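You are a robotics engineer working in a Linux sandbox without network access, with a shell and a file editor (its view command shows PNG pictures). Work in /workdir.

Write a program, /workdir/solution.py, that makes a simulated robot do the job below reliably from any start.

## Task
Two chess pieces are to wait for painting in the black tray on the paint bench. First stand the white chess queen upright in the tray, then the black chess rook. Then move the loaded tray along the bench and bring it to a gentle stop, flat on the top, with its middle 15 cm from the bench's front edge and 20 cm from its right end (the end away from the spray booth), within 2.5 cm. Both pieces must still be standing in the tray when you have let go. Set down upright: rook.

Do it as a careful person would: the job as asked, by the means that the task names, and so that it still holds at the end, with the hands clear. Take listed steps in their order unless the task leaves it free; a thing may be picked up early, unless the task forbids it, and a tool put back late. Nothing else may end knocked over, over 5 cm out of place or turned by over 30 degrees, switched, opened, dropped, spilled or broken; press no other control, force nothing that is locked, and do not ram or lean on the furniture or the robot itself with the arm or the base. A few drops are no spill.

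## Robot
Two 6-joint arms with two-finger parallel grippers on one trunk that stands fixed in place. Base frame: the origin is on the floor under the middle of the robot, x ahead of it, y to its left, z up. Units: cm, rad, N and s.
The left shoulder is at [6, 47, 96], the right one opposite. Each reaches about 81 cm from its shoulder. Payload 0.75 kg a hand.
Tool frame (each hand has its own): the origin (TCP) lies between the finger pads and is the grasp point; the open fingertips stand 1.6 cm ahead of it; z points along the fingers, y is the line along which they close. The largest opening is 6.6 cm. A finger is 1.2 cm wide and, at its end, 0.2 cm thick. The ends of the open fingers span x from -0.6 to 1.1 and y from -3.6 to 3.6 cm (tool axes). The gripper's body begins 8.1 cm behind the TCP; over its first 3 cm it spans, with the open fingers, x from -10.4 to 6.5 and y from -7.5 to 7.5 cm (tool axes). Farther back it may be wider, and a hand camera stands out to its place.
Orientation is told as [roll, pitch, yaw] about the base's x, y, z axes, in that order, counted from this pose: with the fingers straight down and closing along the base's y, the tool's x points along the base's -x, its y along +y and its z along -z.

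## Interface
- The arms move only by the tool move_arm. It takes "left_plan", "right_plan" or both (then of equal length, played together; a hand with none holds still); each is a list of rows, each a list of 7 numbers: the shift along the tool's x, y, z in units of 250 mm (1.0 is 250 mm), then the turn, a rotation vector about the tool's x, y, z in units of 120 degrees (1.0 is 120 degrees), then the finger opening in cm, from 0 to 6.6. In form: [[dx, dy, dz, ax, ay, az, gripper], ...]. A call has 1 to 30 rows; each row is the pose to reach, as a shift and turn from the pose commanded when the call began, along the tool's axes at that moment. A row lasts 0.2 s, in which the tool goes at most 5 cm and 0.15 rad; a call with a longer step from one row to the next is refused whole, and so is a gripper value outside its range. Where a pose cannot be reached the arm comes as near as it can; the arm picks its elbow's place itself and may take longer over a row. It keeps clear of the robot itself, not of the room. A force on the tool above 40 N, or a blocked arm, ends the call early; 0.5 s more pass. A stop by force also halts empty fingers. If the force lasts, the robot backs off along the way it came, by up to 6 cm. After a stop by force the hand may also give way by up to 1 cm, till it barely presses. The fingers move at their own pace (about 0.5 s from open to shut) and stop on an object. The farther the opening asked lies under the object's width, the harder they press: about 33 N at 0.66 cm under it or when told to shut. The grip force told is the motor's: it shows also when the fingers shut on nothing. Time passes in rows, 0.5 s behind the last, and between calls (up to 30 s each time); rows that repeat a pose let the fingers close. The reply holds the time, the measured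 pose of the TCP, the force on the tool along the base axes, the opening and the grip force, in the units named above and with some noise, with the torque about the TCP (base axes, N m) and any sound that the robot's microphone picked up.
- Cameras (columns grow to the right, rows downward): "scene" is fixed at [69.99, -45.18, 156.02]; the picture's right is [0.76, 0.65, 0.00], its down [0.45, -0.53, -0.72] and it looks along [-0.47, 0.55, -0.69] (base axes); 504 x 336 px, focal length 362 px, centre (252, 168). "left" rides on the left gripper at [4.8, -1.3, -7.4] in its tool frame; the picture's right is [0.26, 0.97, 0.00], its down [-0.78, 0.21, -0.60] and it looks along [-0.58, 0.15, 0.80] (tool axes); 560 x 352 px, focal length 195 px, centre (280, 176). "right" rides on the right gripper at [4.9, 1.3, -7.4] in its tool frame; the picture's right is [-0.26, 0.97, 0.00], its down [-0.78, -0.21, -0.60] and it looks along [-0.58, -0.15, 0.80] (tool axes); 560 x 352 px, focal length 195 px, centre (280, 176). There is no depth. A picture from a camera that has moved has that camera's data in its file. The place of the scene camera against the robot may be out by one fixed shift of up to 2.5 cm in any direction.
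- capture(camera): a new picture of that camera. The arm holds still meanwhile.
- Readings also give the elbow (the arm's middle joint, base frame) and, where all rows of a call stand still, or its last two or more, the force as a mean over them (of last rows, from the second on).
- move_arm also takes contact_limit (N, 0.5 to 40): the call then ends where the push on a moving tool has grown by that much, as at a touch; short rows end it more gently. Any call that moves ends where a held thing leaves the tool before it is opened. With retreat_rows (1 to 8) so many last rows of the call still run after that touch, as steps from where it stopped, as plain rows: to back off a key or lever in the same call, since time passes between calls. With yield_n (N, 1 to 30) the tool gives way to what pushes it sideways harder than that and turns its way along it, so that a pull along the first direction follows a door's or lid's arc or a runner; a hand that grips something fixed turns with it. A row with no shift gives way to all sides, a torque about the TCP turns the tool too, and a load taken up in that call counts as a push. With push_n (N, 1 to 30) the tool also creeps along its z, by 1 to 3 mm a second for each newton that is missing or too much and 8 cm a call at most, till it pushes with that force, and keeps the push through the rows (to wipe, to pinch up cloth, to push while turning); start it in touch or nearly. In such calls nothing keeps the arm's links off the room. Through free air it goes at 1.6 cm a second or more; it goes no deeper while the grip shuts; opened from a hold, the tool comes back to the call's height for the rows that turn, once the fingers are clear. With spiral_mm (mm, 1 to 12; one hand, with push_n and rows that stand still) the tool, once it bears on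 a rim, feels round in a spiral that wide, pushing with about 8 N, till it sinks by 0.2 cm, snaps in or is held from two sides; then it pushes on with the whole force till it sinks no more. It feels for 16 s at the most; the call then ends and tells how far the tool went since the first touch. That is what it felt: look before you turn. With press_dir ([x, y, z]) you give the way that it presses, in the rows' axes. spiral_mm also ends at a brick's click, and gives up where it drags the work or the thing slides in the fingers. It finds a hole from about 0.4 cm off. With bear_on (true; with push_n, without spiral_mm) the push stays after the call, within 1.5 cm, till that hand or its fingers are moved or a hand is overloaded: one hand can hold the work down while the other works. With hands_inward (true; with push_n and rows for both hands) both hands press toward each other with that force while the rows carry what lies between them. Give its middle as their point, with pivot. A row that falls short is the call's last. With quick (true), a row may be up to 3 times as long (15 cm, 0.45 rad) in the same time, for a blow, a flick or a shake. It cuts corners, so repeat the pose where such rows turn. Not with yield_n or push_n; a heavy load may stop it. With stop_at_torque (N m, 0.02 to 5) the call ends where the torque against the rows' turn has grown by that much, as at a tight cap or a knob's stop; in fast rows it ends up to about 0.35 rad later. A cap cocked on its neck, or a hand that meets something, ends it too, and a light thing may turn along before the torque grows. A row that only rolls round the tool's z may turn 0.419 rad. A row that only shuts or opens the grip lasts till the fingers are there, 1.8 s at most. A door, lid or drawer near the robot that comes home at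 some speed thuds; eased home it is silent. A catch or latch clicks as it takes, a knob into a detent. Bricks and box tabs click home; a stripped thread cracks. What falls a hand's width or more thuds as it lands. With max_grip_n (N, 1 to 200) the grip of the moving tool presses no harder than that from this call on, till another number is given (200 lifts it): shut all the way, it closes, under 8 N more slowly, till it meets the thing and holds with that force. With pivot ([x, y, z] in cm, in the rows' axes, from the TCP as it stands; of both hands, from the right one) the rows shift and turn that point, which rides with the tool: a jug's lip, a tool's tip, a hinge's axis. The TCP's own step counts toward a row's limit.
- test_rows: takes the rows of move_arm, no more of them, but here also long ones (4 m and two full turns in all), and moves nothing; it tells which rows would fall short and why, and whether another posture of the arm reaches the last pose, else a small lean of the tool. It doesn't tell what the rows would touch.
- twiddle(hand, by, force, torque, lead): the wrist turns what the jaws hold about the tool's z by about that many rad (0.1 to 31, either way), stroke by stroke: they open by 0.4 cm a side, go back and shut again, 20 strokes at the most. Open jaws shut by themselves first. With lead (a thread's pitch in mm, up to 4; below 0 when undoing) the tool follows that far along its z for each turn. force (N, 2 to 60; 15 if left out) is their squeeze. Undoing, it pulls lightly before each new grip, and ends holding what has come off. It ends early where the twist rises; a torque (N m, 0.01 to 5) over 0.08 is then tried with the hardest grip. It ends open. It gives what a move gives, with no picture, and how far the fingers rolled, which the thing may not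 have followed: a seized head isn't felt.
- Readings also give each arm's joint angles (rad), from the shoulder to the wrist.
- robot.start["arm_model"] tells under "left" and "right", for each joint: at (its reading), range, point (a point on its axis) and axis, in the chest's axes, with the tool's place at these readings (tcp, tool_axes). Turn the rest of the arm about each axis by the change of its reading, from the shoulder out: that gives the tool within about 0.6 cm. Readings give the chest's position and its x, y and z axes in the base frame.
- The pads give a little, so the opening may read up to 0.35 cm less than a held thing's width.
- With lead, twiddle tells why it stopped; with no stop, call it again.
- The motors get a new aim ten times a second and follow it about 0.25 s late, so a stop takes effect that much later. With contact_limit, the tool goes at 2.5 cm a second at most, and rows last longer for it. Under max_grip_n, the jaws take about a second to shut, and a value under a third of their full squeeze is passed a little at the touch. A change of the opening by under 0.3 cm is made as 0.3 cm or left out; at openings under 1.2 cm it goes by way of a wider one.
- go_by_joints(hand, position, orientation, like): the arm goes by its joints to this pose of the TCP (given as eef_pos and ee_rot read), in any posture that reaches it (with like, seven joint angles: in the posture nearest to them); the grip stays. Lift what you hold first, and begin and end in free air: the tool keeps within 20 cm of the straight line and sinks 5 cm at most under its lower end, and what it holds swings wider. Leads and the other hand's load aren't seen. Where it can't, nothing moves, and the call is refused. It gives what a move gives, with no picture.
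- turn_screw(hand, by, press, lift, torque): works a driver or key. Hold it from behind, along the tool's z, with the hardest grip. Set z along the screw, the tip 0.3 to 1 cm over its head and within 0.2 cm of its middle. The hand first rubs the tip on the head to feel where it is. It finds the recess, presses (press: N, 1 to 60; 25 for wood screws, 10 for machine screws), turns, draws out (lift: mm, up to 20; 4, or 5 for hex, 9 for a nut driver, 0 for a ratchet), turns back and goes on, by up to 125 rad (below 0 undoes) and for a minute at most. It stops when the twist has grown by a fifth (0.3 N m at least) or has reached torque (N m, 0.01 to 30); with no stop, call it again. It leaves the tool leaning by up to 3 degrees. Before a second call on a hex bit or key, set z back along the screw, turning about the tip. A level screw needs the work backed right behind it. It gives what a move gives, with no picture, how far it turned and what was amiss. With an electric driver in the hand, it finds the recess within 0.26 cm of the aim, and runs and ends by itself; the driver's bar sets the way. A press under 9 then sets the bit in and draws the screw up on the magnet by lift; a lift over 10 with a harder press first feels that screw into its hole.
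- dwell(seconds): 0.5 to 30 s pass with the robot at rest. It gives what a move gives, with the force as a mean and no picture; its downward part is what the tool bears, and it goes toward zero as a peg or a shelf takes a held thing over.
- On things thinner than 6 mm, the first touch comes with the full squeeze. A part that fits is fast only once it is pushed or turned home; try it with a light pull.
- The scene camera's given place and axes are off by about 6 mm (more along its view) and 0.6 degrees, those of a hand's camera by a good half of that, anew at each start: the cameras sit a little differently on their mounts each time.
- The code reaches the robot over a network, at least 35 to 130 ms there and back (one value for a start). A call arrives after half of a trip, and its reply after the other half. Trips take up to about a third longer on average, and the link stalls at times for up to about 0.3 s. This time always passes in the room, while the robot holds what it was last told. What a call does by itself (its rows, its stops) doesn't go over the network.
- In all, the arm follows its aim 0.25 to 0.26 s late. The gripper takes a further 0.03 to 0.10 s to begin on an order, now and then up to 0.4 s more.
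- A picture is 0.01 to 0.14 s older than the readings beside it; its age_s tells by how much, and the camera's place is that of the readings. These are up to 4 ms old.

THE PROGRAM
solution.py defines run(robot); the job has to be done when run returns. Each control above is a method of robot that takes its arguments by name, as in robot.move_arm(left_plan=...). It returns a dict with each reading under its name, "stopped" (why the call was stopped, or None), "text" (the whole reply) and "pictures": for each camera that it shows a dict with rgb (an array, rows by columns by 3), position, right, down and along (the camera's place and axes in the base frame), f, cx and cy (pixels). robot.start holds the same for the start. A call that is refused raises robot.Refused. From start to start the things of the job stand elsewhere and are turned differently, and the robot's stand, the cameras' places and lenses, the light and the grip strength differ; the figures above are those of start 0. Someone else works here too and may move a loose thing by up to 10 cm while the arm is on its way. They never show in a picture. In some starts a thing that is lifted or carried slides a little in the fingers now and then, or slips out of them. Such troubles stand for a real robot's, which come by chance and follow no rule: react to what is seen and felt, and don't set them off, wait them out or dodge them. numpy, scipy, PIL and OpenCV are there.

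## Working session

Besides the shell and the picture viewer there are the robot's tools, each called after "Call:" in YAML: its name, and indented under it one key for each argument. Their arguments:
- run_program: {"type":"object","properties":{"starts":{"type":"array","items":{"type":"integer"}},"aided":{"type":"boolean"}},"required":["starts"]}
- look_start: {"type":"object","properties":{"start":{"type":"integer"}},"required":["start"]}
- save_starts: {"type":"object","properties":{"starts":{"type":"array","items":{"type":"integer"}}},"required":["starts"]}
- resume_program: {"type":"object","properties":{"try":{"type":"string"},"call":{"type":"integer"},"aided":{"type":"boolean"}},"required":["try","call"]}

Start 0 reads:
t: 0.0
left_eef_pos: [31.07, 17.03, 110.93]
left_ee_rot: [0.011, 0.007, -0.002]
left_force: [-0.2, 0.3, 1.1]
left_torque: [-0.03, -0.03, 0.0]
left_width: 6.59
left_gripper_force: 0.0
left_joint angles: [0.874, 0.134, 0.0, 1.236, 0.0, 1.784, 0.873]
left_elbow: [12.41, 39.4, 124.91]
right_eef_pos: [26.47, -11.81, 110.92]
right_ee_rot: [-0.009, 0.004, 0.0]
right_force: [-0.1, -0.5, -0.4]
right_torque: [-0.03, 0.01, 0.0]
right_width: 6.59
right_gripper_force: 0.1
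right_joint angles: [1.044, 0.195, 0.0, 1.154, 0.0, 1.803, 1.044]
right_elbow: [11.89, -36.9, 124.28]
chest position: [-0.02, -0.01, 96.01]
chest axes: [[1.0, 0.0, 0.0], [0.0, 1.0, 0.0], [0.0, 0.0, 1.0]]
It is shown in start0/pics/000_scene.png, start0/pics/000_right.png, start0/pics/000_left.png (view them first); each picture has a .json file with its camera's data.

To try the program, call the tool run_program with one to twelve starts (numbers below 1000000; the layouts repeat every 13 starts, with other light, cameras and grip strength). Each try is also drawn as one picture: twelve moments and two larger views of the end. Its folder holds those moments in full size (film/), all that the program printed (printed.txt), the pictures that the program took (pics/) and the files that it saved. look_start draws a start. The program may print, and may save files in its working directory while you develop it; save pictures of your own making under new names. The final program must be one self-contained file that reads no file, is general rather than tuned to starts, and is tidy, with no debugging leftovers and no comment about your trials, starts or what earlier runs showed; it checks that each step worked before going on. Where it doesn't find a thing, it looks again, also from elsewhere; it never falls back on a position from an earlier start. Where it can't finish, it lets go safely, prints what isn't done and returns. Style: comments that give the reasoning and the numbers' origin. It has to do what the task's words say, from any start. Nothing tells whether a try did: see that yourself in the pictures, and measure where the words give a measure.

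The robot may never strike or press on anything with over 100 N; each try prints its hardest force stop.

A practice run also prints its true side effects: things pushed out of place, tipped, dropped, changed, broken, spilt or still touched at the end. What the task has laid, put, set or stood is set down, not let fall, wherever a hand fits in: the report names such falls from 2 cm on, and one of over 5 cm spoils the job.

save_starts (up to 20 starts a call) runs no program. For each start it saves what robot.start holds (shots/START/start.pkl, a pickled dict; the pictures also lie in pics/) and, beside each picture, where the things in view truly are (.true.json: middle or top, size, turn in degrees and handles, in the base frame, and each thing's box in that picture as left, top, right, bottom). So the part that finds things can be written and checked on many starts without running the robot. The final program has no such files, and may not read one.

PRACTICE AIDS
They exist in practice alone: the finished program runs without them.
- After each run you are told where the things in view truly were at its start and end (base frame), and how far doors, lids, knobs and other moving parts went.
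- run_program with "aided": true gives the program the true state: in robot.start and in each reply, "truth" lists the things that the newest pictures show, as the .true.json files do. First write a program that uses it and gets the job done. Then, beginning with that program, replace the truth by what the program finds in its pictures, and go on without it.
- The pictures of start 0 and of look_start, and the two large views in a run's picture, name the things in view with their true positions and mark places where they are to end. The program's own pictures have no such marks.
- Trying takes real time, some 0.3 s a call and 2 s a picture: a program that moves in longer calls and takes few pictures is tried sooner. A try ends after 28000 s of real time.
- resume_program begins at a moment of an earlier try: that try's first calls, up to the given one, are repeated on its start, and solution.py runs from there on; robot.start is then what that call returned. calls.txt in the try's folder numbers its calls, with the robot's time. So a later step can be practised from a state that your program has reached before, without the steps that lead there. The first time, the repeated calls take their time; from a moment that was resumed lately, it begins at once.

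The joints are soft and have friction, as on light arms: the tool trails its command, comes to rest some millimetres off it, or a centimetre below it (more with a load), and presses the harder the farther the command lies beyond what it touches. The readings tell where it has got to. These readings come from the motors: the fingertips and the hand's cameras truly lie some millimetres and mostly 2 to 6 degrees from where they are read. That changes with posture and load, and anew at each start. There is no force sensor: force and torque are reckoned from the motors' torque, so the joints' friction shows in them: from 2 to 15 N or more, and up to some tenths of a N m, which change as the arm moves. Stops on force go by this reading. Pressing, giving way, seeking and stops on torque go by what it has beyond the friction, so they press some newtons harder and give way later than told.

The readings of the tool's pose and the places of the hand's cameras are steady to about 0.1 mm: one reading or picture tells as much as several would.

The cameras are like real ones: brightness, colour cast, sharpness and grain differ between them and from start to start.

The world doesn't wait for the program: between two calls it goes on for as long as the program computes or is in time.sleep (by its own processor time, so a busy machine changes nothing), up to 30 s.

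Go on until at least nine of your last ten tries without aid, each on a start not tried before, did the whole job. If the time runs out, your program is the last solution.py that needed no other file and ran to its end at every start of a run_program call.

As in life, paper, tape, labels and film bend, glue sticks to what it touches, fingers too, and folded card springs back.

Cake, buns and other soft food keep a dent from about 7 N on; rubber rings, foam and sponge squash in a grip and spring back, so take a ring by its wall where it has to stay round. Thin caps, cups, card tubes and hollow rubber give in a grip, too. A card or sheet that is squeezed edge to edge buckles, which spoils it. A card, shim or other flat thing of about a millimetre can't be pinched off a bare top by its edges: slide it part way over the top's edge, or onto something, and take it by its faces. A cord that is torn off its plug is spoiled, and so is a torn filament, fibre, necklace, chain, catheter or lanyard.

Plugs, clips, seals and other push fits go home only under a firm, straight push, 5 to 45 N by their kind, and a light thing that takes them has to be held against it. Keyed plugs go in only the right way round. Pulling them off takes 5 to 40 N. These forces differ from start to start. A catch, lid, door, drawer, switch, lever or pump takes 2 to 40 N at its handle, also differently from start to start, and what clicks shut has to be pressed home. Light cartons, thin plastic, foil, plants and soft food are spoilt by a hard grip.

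```bash
cd /workdir; ls -laR . | head -50; cat start0/pics/*.json; nproc; python3 -V; python3 -c "import cv2, scipy, numpy; print(cv2.__version__, scipy.__version__, numpy.__version__)"
```

```text
.:
total 16
drwxr-xr-x  4 agent agent 4096 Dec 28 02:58 .
drwxr-xr-x 22 root  root  4096 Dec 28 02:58 ..
drwxr-xr-x  2 agent agent 4096 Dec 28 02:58 pics
drwxr-xr-x  3 agent agent 4096 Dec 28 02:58 start0

./pics:
total 8
drwxr-xr-x 2 agent agent 4096 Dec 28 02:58 .
drwxr-xr-x 4 agent agent 4096 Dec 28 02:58 ..

./start0:
total 12
drwxr-xr-x 3 agent agent 4096 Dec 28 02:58 .
drwxr-xr-x 4 agent agent 4096 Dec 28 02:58 ..
drwxr-xr-x 2 agent agent 4096 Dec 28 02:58 pics

./start0/pics:
total 832
drwxr-xr-x 2 agent agent   4096 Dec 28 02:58 .
drwxr-xr-x 3 agent agent   4096 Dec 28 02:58 ..
-rw-r--r-- 1 agent agent    195 Jan  1  1970 000_left.json
-rw-r--r-- 1 agent agent 296447 Jan  1  1970 000_left.png
-rw-r--r-- 1 agent agent    197 Jan  1  1970 000_right.json
-rw-r--r-- 1 agent agent 286147 Jan  1  1970 000_right.png
-rw-r--r-- 1 agent agent    194 Jan  1  1970 000_scene.json
-rw-r--r-- 1 agent agent 242368 Jan  1  1970 000_scene.png
{"position": [26.26, 15.65, 118.38], "right": [-0.2542, 0.967, 0.0125], "down": [0.7816, 0.1977, 0.5916], "along": [0.5697, 0.1601, -0.8061], "f": 195.0, "cx": 280.0, "cy": 176.0, "age_s": 0.032}{"position": [21.61, -10.52, 118.23], "right": [0.2563, 0.9666, -0.009], "down": [0.7791, -0.2011, 0.5937], "along": [0.572, -0.1592, -0.8046], "f": 195.0, "cx": 280.0, "cy": 176.0, "age_s": 0.049}{"position": [69.99, -45.18, 156.02], "right": [0.7591, 0.6509, 0.0], "down": [0.451, -0.526, -0.7211], "along": [-0.4694, 0.5474, -0.6929], "f": 362.3, "cx": 252.0, "cy": 168.0, "age_s": 0.082}2
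Python 3.13.15
4.12.0 1.16.1 2.3.5
```

View /workdir/start0/pics/000_scene.png

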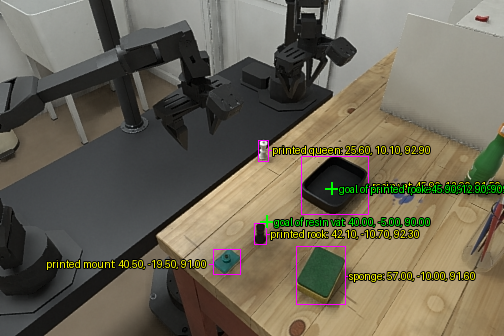

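View /workdir/start0/pics/000_right.png

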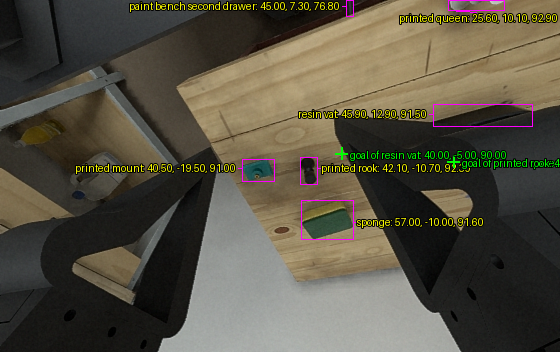

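View /workdir/start0/pics/000_left.png

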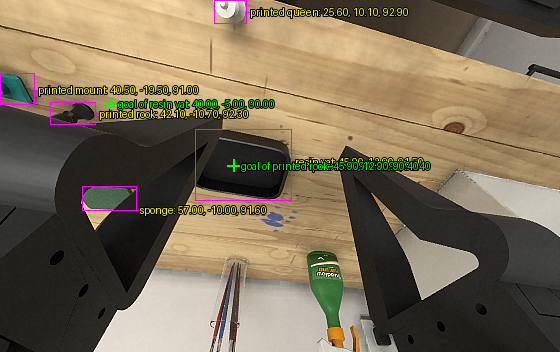

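Call:
save_starts:
  starts: [0,1,2,3,4,5,6,7,8,9,10,11,12,13,14,15,16,17,18,19]

```text
shots/0: start.pkl, pics/000_scene.true.json, pics/000_right.true.json, pics/000_left.true.json
shots/1: start.pkl, pics/000_scene.true.json, pics/000_right.true.json, pics/000_left.true.json
shots/2: start.pkl, pics/000_scene.true.json, pics/000_right.true.json, pics/000_left.true.json
shots/3: start.pkl, pics/000_scene.true.json, pics/000_right.true.json, pics/000_left.true.json
shots/4: start.pkl, pics/000_scene.true.json, pics/000_right.true.json, pics/000_left.true.json
shots/5: start.pkl, pics/000_scene.true.json, pics/000_right.true.json, pics/000_left.true.json
shots/6: start.pkl, pics/000_scene.true.json, pics/000_right.true.json, pics/000_left.true.json
shots/7: start.pkl, pics/000_scene.true.json, pics/000_right.true.json, pics/000_left.true.json
shots/8: start.pkl, pics/000_scene.true.json, pics/000_right.true.json, pics/000_left.true.json
shots/9: start.pkl, pics/000_scene.true.json, pics/000_right.true.json, pics/000_left.true.json
shots/10: start.pkl, pics/000_scene.true.json, pics/000_right.true.json, pics/000_left.true.json
shots/11: start.pkl, pics/000_scene.true.json, pics/000_right.true.json, pics/000_left.true.json
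shots/12: start.pkl, pics/000_scene.true.json, pics/000_right.true.json, pics/000_left.true.json
shots/13: start.pkl, pics/000_scene.true.json, pics/000_right.true.json, pics/000_left.true.json
shots/14: start.pkl, pics/000_scene.true.json, pics/000_right.true.json, pics/000_left.true.json
shots/15: start.pkl, pics/000_scene.true.json, pics/000_right.true.json, pics/000_left.true.json
shots/16: start.pkl, pics/000_scene.true.json, pics/000_right.true.json, pics/000_left.true.json
shots/17: start.pkl, pics/000_scene.true.json, pics/000_right.true.json, pics/000_left.true.json
shots/18: start.pkl, pics/000_scene.true.json, pics/000_right.true.json, pics/000_left.true.json
shots/19: start.pkl, pics/000_scene.true.json, pics/000_right.true.json, pics/000_left.true.json
```

```bash
cd /workdir; ls -R shots/0; for f in shots/0/pics/*.true.json; do echo $f; cat $f; echo; done; python3 -c "
import pickle
d=pickle.load(open('shots/0/start.pkl','rb'))
for k,v in d.items():
    if k=='pictures':
        for c,p in v.items(): print(c,{a:(b if a!='rgb' else b.shape) for a,b in p.items()})
    else: print(k,repr(v))
"
```

```text
shots/0:
pics
start.pkl

shots/0/pics:
000_left.json
000_left.png
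000_left.true.json
000_right.json
000_right.png
000_right.true.json
000_scene.json
000_scene.png
000_scene.true.json
shots/0/pics/000_left.true.json
{"time_s": 0.0, "things": [{"name": "printed queen", "centre": [25.6, 10.1, 92.9], "size": [2.6, 2.5, 5.8], "yaw": -157.0, "tilt": 0, "foot_top_z": [90.0, 95.8], "box": [214, 0, 246, 23]}, {"name": "vat", "top": [45.9, 12.9, 90.4], "size": [10.9, 7.5], "yaw": 90.0}, {"name": "printed rook", "centre": [42.1, -10.7, 92.3], "size": [2.6, 2.5, 4.6], "yaw": 168.0, "tilt": 0, "foot_top_z": [90.0, 94.6], "box": [50, 102, 95, 124]}, {"name": "resin vat", "centre": [45.9, 12.9, 91.5], "size": [16.0, 11.0, 3.0], "yaw": 90.0, "tilt": 0, "foot_top_z": [90.0, 93.0], "box": [195, 129, 291, 200]}, {"name": "paint bench front top", "top": [38.5, 12.5, 90.0], "size": [65.0, 27.0], "yaw": -90.0}, {"name": "printed mount", "centre": [40.5, -19.5, 91.0], "size": [5.0, 3.6, 2.0], "yaw": 90.0, "tilt": 0, "foot_top_z": [90.0, 92.0], "box": [0, 73, 34, 104]}, {"name": "sponge", "centre": [57.0, -10.0, 91.6], "corners": [[53.3, -6.1, 90.3], [54.8, -14.9, 90.3], [60.7, -13.9, 90.3], [59.2, -5.1, 91.7]], "top_z": 93.2, "box": [82, 186, 136, 210]}, {"name": "paint bench second drawer", "centre": [45.0, 7.3, 76.8], "handles": [[21.9, 7.3, 78.5]], "moves": "slides", "axis": [-1.0, 0.0, 0.0], "now": 0.0, "shut_open": [0.0, 36.0]}]}
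shots/0/pics/000_right.true.json
{"time_s": 0.0, "things": [{"name": "printed queen", "centre": [25.6, 10.1, 92.9], "size": [2.6, 2.5, 5.8], "yaw": -157.0, "tilt": 0, "foot_top_z": [90.0, 95.8], "box": [448, 0, 504, 10]}, {"name": "vat", "top": [45.9, 12.9, 90.4], "size": [10.9, 7.5], "yaw": 90.0}, {"name": "printed rook", "centre": [42.1, -10.7, 92.3], "size": [2.6, 2.5, 4.6], "yaw": 168.0, "tilt": 0, "foot_top_z": [90.0, 94.6], "box": [300, 157, 317, 184]}, {"name": "resin vat", "centre": [45.9, 12.9, 91.5], "size": [16.0, 11.0, 3.0], "yaw": 90.0, "tilt": 0, "foot_top_z": [90.0, 93.0], "box": [433, 104, 532, 126]}, {"name": "paint bench front top", "top": [38.5, 12.5, 90.0], "size": [65.0, 27.0], "yaw": -90.0}, {"name": "printed mount", "centre": [40.5, -19.5, 91.0], "size": [5.0, 3.6, 2.0], "yaw": 90.0, "tilt": 0, "foot_top_z": [90.0, 92.0], "box": [242, 159, 274, 181]}, {"name": "sponge", "centre": [57.0, -10.0, 91.6], "corners": [[53.3, -6.1, 90.3], [54.8, -14.9, 90.3], [60.7, -13.9, 90.3], [59.2, -5.1, 91.7]], "top_z": 93.2, "box": [301, 200, 353, 239]}, {"name": "paint bench second drawer", "centre": [45.0, 7.3, 76.8], "handles": [[21.9, 7.3, 78.5]], "moves": "slides", "axis": [-1.0, 0.0, 0.0], "now": 0.0, "shut_open": [0.0, 36.0], "box": [346, 0, 353, 16]}]}
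shots/0/pics/000_scene.true.json
{"time_s": 0.0, "things": [{"name": "printed queen", "centre": [25.6, 10.1, 92.9], "size": [2.6, 2.5, 5.8], "yaw": -157.0, "tilt": 0, "foot_top_z": [90.0, 95.8], "box": [258, 140, 268, 161]}, {"name": "vat", "top": [45.9, 12.9, 90.4], "size": [10.9, 7.5], "yaw": 90.0}, {"name": "printed rook", "centre": [42.1, -10.7, 92.3], "size": [2.6, 2.5, 4.6], "yaw": 168.0, "tilt": 0, "foot_top_z": [90.0, 94.6], "box": [254, 223, 266, 244]}, {"name": "resin vat", "centre": [45.9, 12.9, 91.5], "size": [16.0, 11.0, 3.0], "yaw": 90.0, "tilt": 0, "foot_top_z": [90.0, 93.0], "box": [301, 156, 368, 214]}, {"name": "paint bench front top", "top": [38.5, 12.5, 90.0], "size": [65.0, 27.0], "yaw": -90.0}, {"name": "printed mount", "centre": [40.5, -19.5, 91.0], "size": [5.0, 3.6, 2.0], "yaw": 90.0, "tilt": 0, "foot_top_z": [90.0, 92.0], "box": [213, 249, 240, 274]}, {"name": "sponge", "centre": [57.0, -10.0, 91.6], "corners": [[53.3, -6.1, 90.3], [54.8, -14.9, 90.3], [60.7, -13.9, 90.3], [59.2, -5.1, 91.7]], "top_z": 93.2, "box": [296, 246, 345, 304]}, {"name": "paint bench second drawer", "centre": [45.0, 7.3, 76.8], "handles": [[21.9, 7.3, 78.5]], "moves": "slides", "axis": [-1.0, 0.0, 0.0], "now": 0.0, "shut_open": [0.0, 36.0]}]}
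stopped None
text 't: 0.0\nleft_eef_pos: [31.07, 17.03, 110.93]\nleft_ee_rot: [0.011, 0.007, -0.002]\nleft_force: [-0.2, 0.3, 1.1]\nleft_torque: [-0.03, -0.03, 0.0]\nleft_width: 6.59\nleft_gripper_force: 0.0\nleft_joint angles: [0.874, 0.134, 0.0, 1.236, 0.0, 1.784, 0.873]\nleft_elbow: [12.41, 39.4, 124.91]\nright_eef_pos: [26.47, -11.81, 110.92]\nright_ee_rot: [-0.009, 0.004, 0.0]\nright_force: [-0.1, -0.5, -0.4]\nright_torque: [-0.03, 0.01, 0.0]\nright_width: 6.59\nright_gripper_force: 0.1\nright_joint angles: [1.044, 0.195, 0.0, 1.154, 0.0, 1.803, 1.044]\nright_elbow: [11.89, -36.9, 124.28]\nchest position: [-0.02, -0.01, 96.01]\nchest axes: [[1.0, 0.0, 0.0], [0.0, 1.0, 0.0], [0.0, 0.0, 1.0]]'
t 0.0
left_eef_pos [31.07, 17.03, 110.93]
left_ee_rot [0.011, 0.007, -0.002]
left_force [-0.2, 0.3, 1.1]
left_torque [-0.03, -0.03, 0.0]
left_width 6.59
left_gripper_force 0.0
left_joint angles [0.874, 0.134, 0.0, 1.236, 0.0, 1.784, 0.873]
left_elbow [12.41, 39.4, 124.91]
right_eef_pos [26.47, -11.81, 110.92]
right_ee_rot [-0.009, 0.004, 0.0]
right_force [-0.1, -0.5, -0.4]
right_torque [-0.03, 0.01, 0.0]
right_width 6.59
right_gripper_force 0.1
right_joint angles [1.044, 0.195, 0.0, 1.154, 0.0, 1.803, 1.044]
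right_elbow [11.89, -36.9, 124.28]
chest position [-0.02, -0.01, 96.01]
chest axes [[1.0, 0.0, 0.0], [0.0, 1.0, 0.0], [0.0, 0.0, 1.0]]
scene {'position': array([ 69.99, -45.18, 156.02]), 'right': array([0.7591, 0.6509, 0.    ]), 'down': array([ 0.451 , -0.526 , -0.7211]), 'along': array([-0.4694,  0.5474, -0.6929]), 'f': 362.3, 'cx': 252.0, 'cy': 168.0, 'age_s': 0.082, 'rgb': (336, 504, 3)}
right {'position': array([ 21.61, -10.52, 118.23]), 'right': array([ 0.2563,  0.9666, -0.009 ]), 'down': array([ 0.7791, -0.2011,  0.5937]), 'along': array([ 0.572 , -0.1592, -0.8046]), 'f': 195.0, 'cx': 280.0, 'cy': 176.0, 'age_s': 0.049, 'rgb': (352, 560, 3)}
left {'position': array([ 26.26,  15.65, 118.38]), 'right': array([-0.2542,  0.967 ,  0.0125]), 'down': array([0.7816, 0.1977, 0.5916]), 'along': array([ 0.5697,  0.1601, -0.8061]), 'f': 195.0, 'cx': 280.0, 'cy': 176.0, 'age_s': 0.032, 'rgb': (352, 560, 3)}
arm_model {'left': {'at': [0.87406, 0.13491, 0.0, 1.23569, 0.0, 1.78408, 0.87214], 'range': [[-3.05433, 3.05433], [-1.81514, 1.22173], [0.0, 0.0], [0.03491, 3.10669], [-3.05433, 3.05433], [-1.8326, 2.19911], [-3.05433, 3.05433]], 'point': [[6.0, 47.0, -4.8], [6.0, 47.0, 0.0], [6.0, 47.0, 0.0], [12.38, 39.38, 28.93], [24.95, 24.35, 32.9], [31.24, 16.83, 34.89], [31.16, 16.94, 24.42]], 'axis': [[0.0, 0.0, -1.0], [0.7669, 0.6417, 0.0], [0.0, 0.0, 0.0], [0.7669, 0.6417, 0.0], [-0.6289, 0.7516, -0.1989], [0.7669, 0.6417, 0.0], [0.0084, -0.01, 0.9999]], 'slides': [False, False, False, False, False, False, False], 'tcp': [31.08, 17.03, 14.92], 'tool_axes': [[-1.0, 0.0012, 0.0076], [0.0013, 1.0, 0.01], [-0.0076, 0.01, -0.9999]]}, 'right': {'at': [1.04406, 0.19513, 0.0, 1.15366, 0.0, 1.80293, 1.04301], 'range': [[-3.05433, 3.05433], [-1.81514, 1.22173], [0.0, 0.0], [0.03491, 3.10669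], [-3.05433, 3.05433], [-1.8326, 2.19911], [-3.05433, 3.05433]], 'point': [[6.0, -47.0, -4.81], [6.0, -47.0, 0.0], [6.0, -47.0, 0.0], [11.86, -36.92, 28.28], [21.67, -20.05, 32.68], [26.57, -11.62, 34.88], [26.52, -11.71, 24.41]], 'axis': [[0.0, 0.0, 1.0], [-0.8645, 0.5027, 0.0], [0.0, 0.0, 0.0], [-0.8645, 0.5027, 0.0], [0.4904, 0.8432, 0.2202], [-0.8645, 0.5027, 0.0], [-0.0051, -0.0087, -0.9999]], 'slides': [False, False, False, False, False, False, False], 'tcp': [26.48, -11.8, 14.91], 'tool_axes': [[-1.0, -0.0002, 0.0043], [-0.0002, 1.0, -0.0087], [-0.0043, -0.0087, -1.0]]}}
```

```bash
cd /workdir; mkdir -p dev; cat > dev/sheet.py <<'E'
import pickle,sys,numpy as np,cv2
from PIL import Image
def load(s): return pickle.load(open(f'/workdir/shots/{s}/start.pkl','rb'))
for name,ids in (('a',range(0,6)),('b',range(6,13))):
    ims=[]
    for s in ids:
        im=load(s)['pictures']['scene']['rgb'].copy()
        cv2.putText(im,str(s),(5,20),0,0.7,(255,255,0),2)
        ims.append(im)
    while len(ims)%3: ims.append(ims[0]*0)
    Image.fromarray(np.vstack([np.hstack(ims[i:i+3]) for i in range(0,len(ims),3)])).save(f'/workdir/dev/sheet_{name}.png')
E
python3 dev/sheet.py
```

```text
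(no output)
```

View /workdir/dev/sheet_a.png

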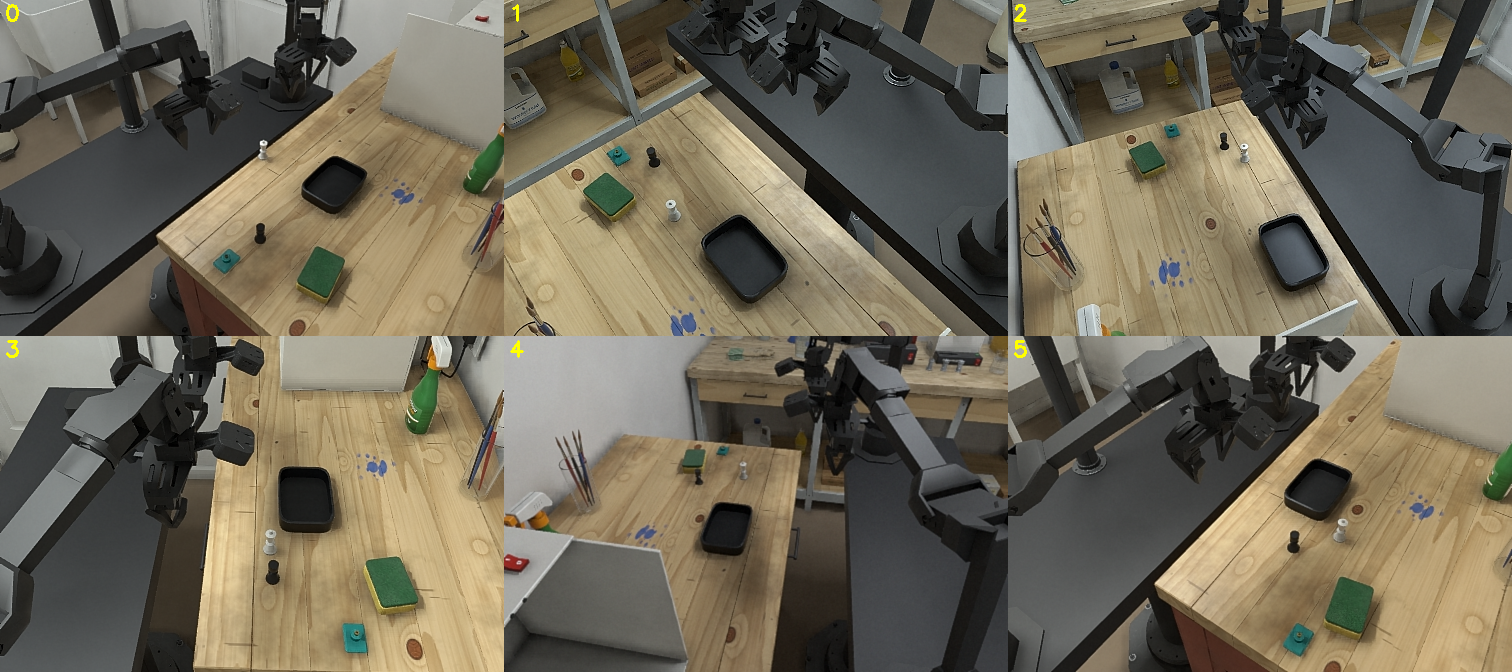

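View /workdir/dev/sheet_b.png

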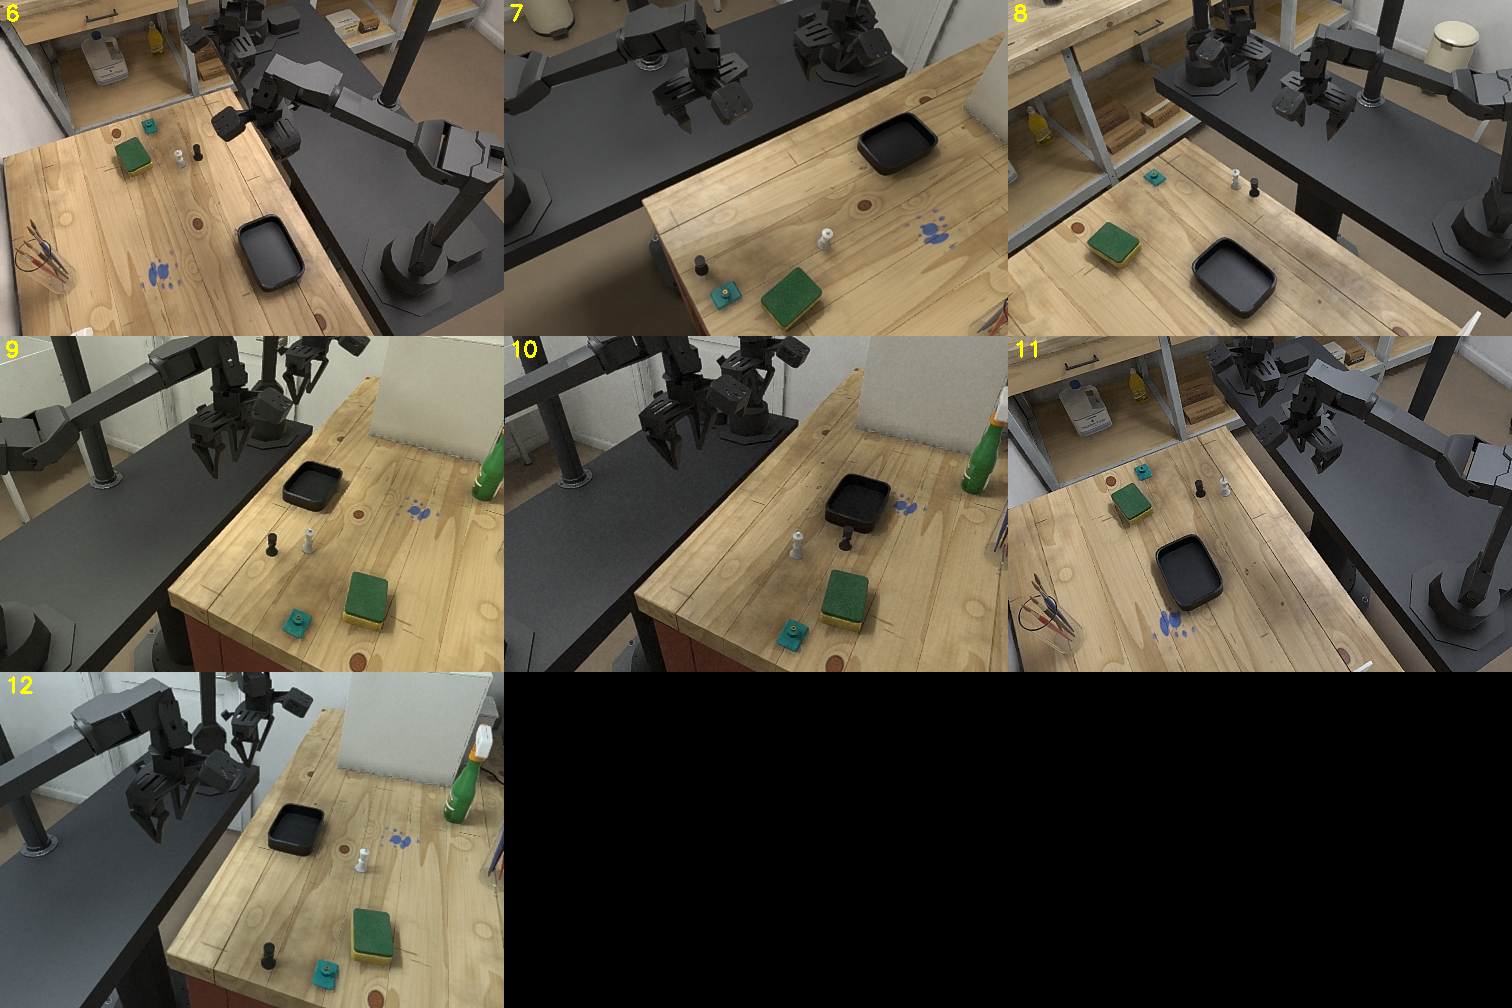

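```bash
cd /workdir; cat > dev/tr.py <<'E'
import json,pickle,glob,numpy as np
def truth(s):
    T={}
    for c in ('left','right','scene'):
        for t in json.load(open(f'/workdir/shots/{s}/pics/000_{c}.true.json'))['things']:
            T[t['name']]=t
    return T
def load(s): return pickle.load(open(f'/workdir/shots/{s}/start.pkl','rb'))
if __name__=='__main__':
  for s in range(20):
    T=truth(s); d=load(s)
    print('==',s,d['left_eef_pos'],d['right_eef_pos'],d['chest position'],d['pictures']['scene']['position'],d['pictures']['scene']['f'],d['pictures']['left']['f'],d['pictures']['right']['f'], d['arm_model']['left']['point'][1])
    for n,t in T.items():
        print('    ',n,t.get('centre',t.get('top')),t.get('size'),t.get('yaw'),t.get('tilt'))
E
python3 dev/tr.py
```

```text
== 0 [31.07, 17.03, 110.93] [26.47, -11.81, 110.92] [-0.02, -0.01, 96.01] [ 69.99 -45.18 156.02] 362.3 195.0 195.0 [6.0, 47.0, 0.0]
     printed queen [25.6, 10.1, 92.9] [2.6, 2.5, 5.8] -157.0 0
     vat [45.9, 12.9, 90.4] [10.9, 7.5] 90.0 None
     printed rook [42.1, -10.7, 92.3] [2.6, 2.5, 4.6] 168.0 0
     resin vat [45.9, 12.9, 91.5] [16.0, 11.0, 3.0] 90.0 0
     paint bench front top [38.5, 12.5, 90.0] [65.0, 27.0] -90.0 None
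     printed mount [40.5, -19.5, 91.0] [5.0, 3.6, 2.0] 90.0 0
     sponge [57.0, -10.0, 91.6] None None None
     paint bench second drawer [45.0, 7.3, 76.8] None None None
== 1 [27.26, 10.06, 113.62] [27.64, -8.86, 110.86] [-0.01, 0.0, 96.0] [ 70.41  50.05 174.84] 461.6 195.0 195.0 [6.0, 47.0, 0.0]
     printed queen [53.9, 1.7, 92.9] [2.6, 2.5, 5.8] 86.0 0
     vat [48.9, 18.6, 90.4] [10.9, 7.5] 90.0 None
     printed rook [49.7, -12.8, 92.3] [2.6, 2.5, 4.6] 139.0 0
     resin vat [48.9, 18.6, 91.5] [16.0, 11.0, 3.0] 90.0 0
     paint bench front top [43.5, 12.5, 90.0] [65.0, 27.0] -90.0 None
     printed mount [55.0, -19.5, 91.0] [5.0, 3.6, 2.0] 90.0 0
     sponge [62.0, -10.0, 91.6] None None None
     paint bench second drawer [50.0, 7.3, 76.8] None None None
== 2 [27.66, 8.7, 110.91] [31.18, -16.87, 113.58] [-0.01, -0.01, 96.0] [ 57.07  60.51 168.27] 396.1 195.0 195.0 [6.0, 47.0, 0.0]
     printed queen [33.5, -6.6, 92.9] [2.6, 2.5, 5.8] -172.0 0
     vat [34.5, 23.3, 90.4] [10.9, 7.5] 90.0 None
     printed rook [36.8, -13.1, 92.3] [2.6, 2.5, 4.6] -138.0 0
     resin vat [34.5, 23.3, 91.5] [16.0, 11.0, 3.0] 90.0 0
     paint bench front top [38.5, 7.5, 90.0] [65.0, 27.0] -90.0 None
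     printed mount [48.3, -24.5, 91.0] [5.0, 3.6, 2.0] 90.0 0
     sponge [57.0, -15.0, 91.6] None None None
     paint bench second drawer [45.0, 2.3, 76.8] None None None
== 3 [26.97, 10.71, 110.96] [27.3, -9.79, 110.87] [-0.01, 0.0, 95.98] [ 38.52 -52.92 160.73] 455.1 195.0 195.0 [6.0, 47.0, 0.0]
     printed queen [41.1, -1.9, 92.9] [2.6, 2.5, 5.8] -42.0 0
     vat [48.2, 10.3, 90.4] [10.9, 7.5] 90.0 None
     printed rook [41.6, -8.3, 92.3] [2.6, 2.5, 4.6] -168.0 0
     resin vat [48.2, 10.3, 91.5] [16.0, 11.0, 3.0] 90.0 0
     paint bench front top [43.5, 12.5, 90.0] [65.0, 27.0] -90.0 None
     printed mount [55.0, -19.5, 91.0] [5.0, 3.6, 2.0] 90.0 0
     sponge [62.0, -10.0, 91.6] None None None
     paint bench second drawer [50.0, 7.3, 76.8] None None None
== 4 [26.62, 11.74, 113.8] [31.42, -16.39, 110.93] [0.0, -0.01, 96.01] [ 31.31  74.3  154.81] 350.8 195.0 195.0 [6.0, 47.0, 0.0]
     printed queen [50.4, -11.2, 92.9] [2.6, 2.5, 5.8] 128.0 0
     vat [49.6, 12.4, 90.4] [10.9, 7.5] 90.0 None
     printed rook [63.0, -6.3, 92.3] [2.6, 2.5, 4.6] 163.0 0
     resin vat [49.6, 12.4, 91.5] [16.0, 11.0, 3.0] 90.0 0
     paint bench front top [48.5, 7.5, 90.0] [65.0, 27.0] -90.0 None
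     printed mount [60.2, -24.5, 91.0] [5.0, 3.6, 2.0] 90.0 0
     sponge [67.0, -15.0, 91.6] None None None
== 5 [29.03, 20.3, 110.94] [28.59, -5.22, 110.76] [0.01, 0.01, 96.01] [ 63.19 -43.11 156.69] 400.7 195.0 195.0 [6.0, 47.0, 0.0]
     printed queen [48.4, 9.4, 92.9] [2.6, 2.5, 5.8] -46.0 0
     vat [38.4, 18.6, 90.4] [10.9, 7.5] 90.0 None
     printed rook [41.8, 1.8, 92.3] [2.6, 2.5, 4.6] 151.0 0
     resin vat [38.4, 18.6, 91.5] [16.0, 11.0, 3.0] 90.0 0
     paint bench front top [38.5, 17.5, 90.0] [65.0, 27.0] -90.0 None
     printed mount [52.4, -14.5, 91.0] [5.0, 3.6, 2.0] 90.0 0
     sponge [57.0, -5.0, 91.6] None None None
     paint bench second drawer [45.0, 12.3, 76.8] None None None
== 6 [30.05, 18.8, 110.97] [28.34, -6.04, 110.83] [-0.0, 0.0, 96.01] [ 53.7   60.88 176.25] 389.0 195.0 195.0 [6.0, 47.0, 0.0]
     printed queen [46.5, 1.0, 92.9] [2.6, 2.5, 5.8] -115.0 0
     vat [35.9, 32.6, 90.4] [10.9, 7.5] 90.0 None
     printed rook [41.6, 0.7, 92.3] [2.6, 2.5, 4.6] 82.0 0
     resin vat [35.9, 32.6, 91.5] [16.0, 11.0, 3.0] 90.0 0
     paint bench front top [38.5, 17.5, 90.0] [65.0, 27.0] -90.0 None
     printed mount [50.5, -14.5, 91.0] [5.0, 3.6, 2.0] 90.0 0
     sponge [57.0, -5.0, 91.6] None None None
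     paint bench second drawer [45.0, 12.3, 76.8] None None None
== 7 [29.27, 20.06, 110.98] [28.44, -5.86, 110.85] [-0.02, 0.0, 95.99] [ 75.05 -22.64 170.34] 438.4 195.0 195.0 [6.0, 47.0, 0.0]
     printed queen [51.1, 6.6, 92.9] [2.6, 2.5, 5.8] 75.0 0
     vat [39.9, 34.1, 90.4] [10.9, 7.5] 90.0 None
     printed rook [43.7, -16.0, 92.3] [2.6, 2.5, 4.6] 48.0 0
     resin vat [39.9, 34.1, 91.5] [16.0, 11.0, 3.0] 90.0 0
     paint bench front top [38.5, 17.5, 90.0] [65.0, 27.0] -90.0 None
     printed mount [50.3, -14.5, 91.0] [5.0, 3.6, 2.0] 90.0 0
     sponge [57.0, -5.0, 91.6] None None None
     paint bench second drawer [45.0, 12.3, 76.8] None None None
== 8 [27.04, 10.5, 110.89] [26.31, -12.18, 110.97] [-0.01, -0.01, 96.0] [ 83.22  47.03 172.28] 439.1 195.0 195.0 [6.0, 47.0, 0.0]
     printed queen [37.2, -3.0, 92.9] [2.6, 2.5, 5.8] 117.0 0
     vat [55.4, 13.9, 90.4] [10.9, 7.5] 90.0 None
     printed rook [35.9, 1.8, 92.3] [2.6, 2.5, 4.6] 132.0 0
     resin vat [55.4, 13.9, 91.5] [16.0, 11.0, 3.0] 90.0 0
     paint bench front top [48.5, 12.5, 90.0] [65.0, 27.0] -90.0 None
     printed mount [48.7, -19.5, 91.0] [5.0, 3.6, 2.0] 90.0 0
     paint bench second drawer [55.0, 7.3, 76.8] None None None
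== 9 [31.0, 17.17, 114.58] [27.45, -9.28, 110.87] [0.01, -0.01, 96.0] [ 59.96 -55.39 148.85] 381.8 195.0 195.0 [6.0, 47.0, 0.0]
     printed queen [42.6, -2.3, 92.9] [2.6, 2.5, 5.8] -33.0 0
     vat [35.2, 17.2, 90.4] [10.9, 7.5] 90.0 None
     printed rook [36.5, -6.7, 92.3] [2.6, 2.5, 4.6] -69.0 0
     resin vat [35.2, 17.2, 91.5] [16.0, 11.0, 3.0] 90.0 0
     paint bench front top [38.5, 12.5, 90.0] [65.0, 27.0] -90.0 None
     printed mount [48.3, -19.5, 91.0] [5.0, 3.6, 2.0] 90.0 0
     sponge [57.0, -10.0, 91.6] None None None
== 10 [26.68, 11.37, 110.86] [27.23, -9.9, 110.84] [0.0, -0.0, 96.01] [ 64.69 -53.59 147.49] 404.9 195.0 195.0 [6.0, 47.0, 0.0]
     printed queen [45.2, -3.1, 92.9] [2.6, 2.5, 5.8] 69.0 0
     vat [50.8, 16.5, 90.4] [10.9, 7.5] 90.0 None
     printed rook [52.6, 3.6, 92.3] [2.6, 2.5, 4.6] -6.0 0
     resin vat [50.8, 16.5, 91.5] [16.0, 11.0, 3.0] 90.0 0
     paint bench front top [38.5, 12.5, 90.0] [65.0, 27.0] -90.0 None
     printed mount [52.0, -19.5, 91.0] [5.0, 3.6, 2.0] 90.0 0
     sponge [57.0, -10.0, 91.6] None None None
     paint bench second drawer [45.0, 7.3, 76.8] None None None
== 11 [26.52, 11.74, 110.91] [26.75, -11.08, 110.9] [-0.01, -0.0, 96.0] [ 63.16  55.11 174.81] 405.9 195.0 195.0 [6.0, 47.0, 0.0]
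     printed queen [40.1, -2.9, 92.9] [2.6, 2.5, 5.8] -21.0 0
     vat [57.1, 13.7, 90.4] [10.9, 7.5] 90.0 None
     printed rook [45.7, -5.7, 92.3] [2.6, 2.5, 4.6] 76.0 0
     resin vat [57.1, 13.7, 91.5] [16.0, 11.0, 3.0] 90.0 0
     paint bench front top [43.5, 12.5, 90.0] [65.0, 27.0] -90.0 None
     printed mount [56.1, -19.5, 91.0] [5.0, 3.6, 2.0] 90.0 0
     sponge [62.0, -10.0, 91.6] None None None
     paint bench second drawer [50.0, 7.3, 76.8] None None None
== 12 [30.84, 17.49, 110.98] [27.32, -9.84, 110.88] [0.0, -0.01, 96.01] [ 57.43 -53.06 149.58] 390.7 195.0 195.0 [6.0, 47.0, 0.0]
     printed queen [57.7, 13.5, 92.9] [2.6, 2.5, 5.8] 116.0 0
     vat [41.2, 20.6, 90.4] [10.9, 7.5] 90.0 None
     printed rook [46.5, -15.7, 92.3] [2.6, 2.5, 4.6] 3.0 0
     resin vat [41.2, 20.6, 91.5] [16.0, 11.0, 3.0] 90.0 0
     paint bench front top [43.5, 17.5, 90.0] [65.0, 27.0] -90.0 None
     printed mount [56.1, -14.5, 91.0] [5.0, 3.6, 2.0] 90.0 0
     paint bench second drawer [50.0, 12.3, 76.8] None None None
     sponge [62.0, -5.0, 91.6] None None None
== 13 [26.95, 10.81, 113.64] [27.99, -7.66, 110.83] [-0.0, -0.01, 96.0] [ 71.51  41.84 175.95] 461.6 195.0 195.0 [6.0, 47.0, 0.0]
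     printed queen [25.6, 10.1, 92.9] [2.6, 2.5, 5.8] -157.0 0
     vat [45.9, 12.9, 90.4] [10.9, 7.5] 90.0 None
     printed rook [42.1, -10.7, 92.3] [2.6, 2.5, 4.6] 168.0 0
     resin vat [45.9, 12.9, 91.5] [16.0, 11.0, 3.0] 90.0 0
     paint bench front top [38.5, 12.5, 90.0] [65.0, 27.0] -90.0 None
     printed mount [40.5, -19.5, 91.0] [5.0, 3.6, 2.0] 90.0 0
     sponge [57.0, -10.0, 91.6] None None None
     paint bench second drawer [45.0, 7.3, 76.8] None None None
== 14 [26.07, 12.86, 114.84] [26.32, -12.13, 110.94] [0.01, 0.01, 96.01] [ 71.08  52.27 173.22] 461.6 195.0 195.0 [6.0, 47.0, 0.0]
     printed queen [53.9, 1.7, 92.9] [2.6, 2.5, 5.8] 86.0 0
     vat [48.9, 18.6, 90.4] [10.9, 7.5] 90.0 None
     printed rook [49.7, -12.8, 92.3] [2.6, 2.5, 4.6] 139.0 0
     resin vat [48.9, 18.6, 91.5] [16.0, 11.0, 3.0] 90.0 0
     paint bench front top [43.5, 12.5, 90.0] [65.0, 27.0] -90.0 None
     printed mount [55.0, -19.5, 91.0] [5.0, 3.6, 2.0] 90.0 0
     sponge [62.0, -10.0, 91.6] None None None
== 15 [27.36, 9.58, 110.89] [26.79, -11.12, 110.99] [0.01, -0.0, 96.01] [ 71.11  79.69 194.19] 461.6 195.0 195.0 [6.0, 47.0, 0.0]
     printed queen [33.5, -6.6, 92.9] [2.6, 2.5, 5.8] -172.0 0
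     vat [34.5, 23.3, 90.4] [10.9, 7.5] 90.0 None
     printed rook [36.8, -13.1, 92.3] [2.6, 2.5, 4.6] -138.0 0
     resin vat [34.5, 23.3, 91.5] [16.0, 11.0, 3.0] 90.0 0
     paint bench front top [38.5, 7.5, 90.0] [65.0, 27.0] -90.0 None
     printed mount [48.3, -24.5, 91.0] [5.0, 3.6, 2.0] 90.0 0
     sponge [57.0, -15.0, 91.6] None None None
     paint bench second drawer [45.0, 2.3, 76.8] None None None
== 16 [26.76, 11.2, 110.97] [25.93, -13.06, 114.78] [0.0, -0.02, 96.0] [ 30.24  74.8  164.  ] 357.9 195.0 195.0 [6.0, 47.0, 0.0]
     printed queen [41.1, -1.9, 92.9] [2.6, 2.5, 5.8] -42.0 0
     vat [48.2, 10.3, 90.4] [10.9, 7.5] 90.0 None
     printed rook [41.6, -8.3, 92.3] [2.6, 2.5, 4.6] -168.0 0
     resin vat [48.2, 10.3, 91.5] [16.0, 11.0, 3.0] 90.0 0
     paint bench front top [43.5, 12.5, 90.0] [65.0, 27.0] -90.0 None
     printed mount [55.0, -19.5, 91.0] [5.0, 3.6, 2.0] 90.0 0
     paint bench second drawer [50.0, 7.3, 76.8] None None None
     sponge [62.0, -10.0, 91.6] None None None
== 17 [28.02, 7.56, 110.91] [29.88, -19.03, 110.94] [0.0, -0.0, 96.02] [ 49.55  54.99 175.36] 360.4 195.0 195.0 [6.0, 47.0, 0.0]
     printed queen [50.4, -11.2, 92.9] [2.6, 2.5, 5.8] 128.0 0
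     vat [49.6, 12.4, 90.4] [10.9, 7.5] 90.0 None
     printed rook [63.0, -6.3, 92.3] [2.6, 2.5, 4.6] 163.0 0
     resin vat [49.6, 12.4, 91.5] [16.0, 11.0, 3.0] 90.0 0
     paint bench front top [48.5, 7.5, 90.0] [65.0, 27.0] -90.0 None
     printed mount [60.2, -24.5, 91.0] [5.0, 3.6, 2.0] 90.0 0
     sponge [67.0, -15.0, 91.6] None None None
     paint bench second drawer [55.0, 2.3, 76.8] None None None
== 18 [27.68, 22.09, 116.56] [28.82, -3.61, 110.71] [-0.01, 0.01, 95.99] [ 75.3  -34.59 157.51] 401.9 195.0 195.0 [6.0, 47.0, 0.0]
     printed queen [48.4, 9.4, 92.9] [2.6, 2.5, 5.8] -46.0 0
     vat [38.4, 18.6, 90.4] [10.9, 7.5] 90.0 None
     printed rook [41.8, 1.8, 92.3] [2.6, 2.5, 4.6] 151.0 0
     resin vat [38.4, 18.6, 91.5] [16.0, 11.0, 3.0] 90.0 0
     paint bench front top [38.5, 17.5, 90.0] [65.0, 27.0] -90.0 None
     printed mount [52.4, -14.5, 91.0] [5.0, 3.6, 2.0] 90.0 0
     sponge [57.0, -5.0, 91.6] None None None
     paint bench second drawer [45.0, 12.3, 76.8] None None None
== 19 [28.78, 20.69, 110.99] [28.06, -7.28, 110.85] [0.0, 0.0, 96.01] [ 56.34  65.95 171.81] 394.5 195.0 195.0 [6.0, 47.0, 0.0]
     printed queen [46.5, 1.0, 92.9] [2.6, 2.5, 5.8] -115.0 0
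     vat [35.9, 32.6, 90.4] [10.9, 7.5] 90.0 None
     printed rook [41.6, 0.7, 92.3] [2.6, 2.5, 4.6] 82.0 0
     resin vat [35.9, 32.6, 91.5] [16.0, 11.0, 3.0] 90.0 0
     paint bench front top [38.5, 17.5, 90.0] [65.0, 27.0] -90.0 None
     printed mount [50.5, -14.5, 91.0] [5.0, 3.6, 2.0] 90.0 0
     sponge [57.0, -5.0, 91.6] None None None
     paint bench second drawer [45.0, 12.3, 76.8] None None None
```

```bash
cd /workdir; cat > dev/base.py <<'E'
import numpy as np, pickle, time, os, sys
from scipy.spatial.transform import Rotation as Rot
R0=np.diag([-1.,1,-1])
def pose(r,h): return np.array(r[h+'_eef_pos'],float), Rot.from_euler('xyz',r[h+'_ee_rot']).as_matrix()@R0
def ori(yaw,tilt): return Rot.from_euler('z',yaw).as_matrix()@Rot.from_euler('y',-tilt).as_matrix()@R0
SH={'left':np.array([6,47,96.]),'right':np.array([6,-47,96.])}
class Bot:
    def __init__(s,robot):
        s.robot=robot; s.r=robot.start; s.grip={'left':6.6,'right':6.6}; s.log=[]
    def move(s,h,p,R=None,step=3.0,grip=None,hold=0,**kw):
        p0,Ra=pose(s.r,h)
        if R is None: R=Ra
        if grip is not None: s.grip[h]=grip
        d=Ra.T@(np.array(p)-p0); w=Rot.from_matrix(Ra.T@R).as_rotvec()
        n=int(min(30-hold,max(1,np.ceil(np.linalg.norm(d)/step*1.5),np.ceil(np.linalg.norm(w)/0.14*1.5))))
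        rows=[]
        for i in range(1,n+1):
            u=i/n; u=u*u*(3-2*u)
            rows.append([*(d*u/25),*(w*u/np.radians(120)),s.grip[h]])
        rows+=[rows[-1]]*hold
        s.r=s.robot.move_arm(**{h+'_plan':[[float(x) for x in r] for r in rows]},**kw)
        p1,R1=pose(s.r,h)
        print(h,'t',s.r['t'],'to',np.round(p,2),'err',np.round(p1-p,2),'rot err',np.round(np.degrees(Rot.from_matrix(R1@R.T).as_rotvec()),2),'F',s.r[h+'_force'],'w',s.r[h+'_width'],s.r[h+'_gripper_force'],s.r['stopped'],list(s.r.get('pictures',{})))
        return s.r
    def cap(s,c,tag=''):
        r=s.robot.capture(camera=c); s.log.append((c,tag,r)); 
        if 'left_eef_pos' in r: s.r=r
        return r
    def save(s): pickle.dump(s.log,open('log.pkl','wb'))
E
cat > dev/e1.py <<'E'
def run(robot):
    print(os.getcwd(), os.path.exists('/workdir/dev/base.py'))
    print([m for m in dir(robot) if not m.startswith('_')])
    b=Bot(robot)
    r=b.cap('scene'); print(r['text']); print(r.keys())
    try:
        h='right'
        b.move('left',[25,30,115],ori(0,0))
        print(b.r['text'])
        for p,yaw,tilt in [((30,-12,112),0,0),((36,-12,112),0,0),((30,-12,112),0,0),((30,-18,112),0,0),((30,-12,112),0,0),((30,-12,106),0,0),((36,-12,106),0.8,0),((40,-12,102),0.8,0),((42,-10.7,99),0.8,0),((40,-12,104),0.8,0.5),((38,-15,100),0.8,0.5),((40,-13,98),0.8,0.5),((40,0,104),0.9,0.5),((42,4,102),0.9,0.5),((35,0,110),0.9,0.5),((30,0,115),0.9,0),((30,-10,120),0.5,-0.3)]:
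            b.move(h,p,ori(yaw,tilt)); b.move(h,p,ori(yaw,tilt)); b.cap(h)
        b.move(h,[25,-30,115],ori(0,0))
        h='left'
        for p,yaw,tilt in [((30,17,112),0,0),((36,17,112),0,0),((30,17,112),-0.8,0),((38,20,108),-0.8,0),((45,13,102),-0.8,0),((43,15,102),-0.8,0.5),((40,0,104),-0.9,0.5),((24,13,104),-1,0),((25.6,10.1,100),-1,0),((22,16,102),-1,0.5),((24,13,100),-1,0.5),((30,17,120),-0.5,-0.3)]:
            b.move(h,p,ori(yaw,tilt)); b.move(h,p,ori(yaw,tilt)); b.cap(h)
        b.cap('scene')
        print(robot.test_rows(left_plan=[[0,0,0,0,0,0,6.6],[-2,0,0,0,0,0,6.6]]))
    finally: b.save()
E
cat dev/base.py dev/e1.py > solution.py
```

```text
(no output)
```

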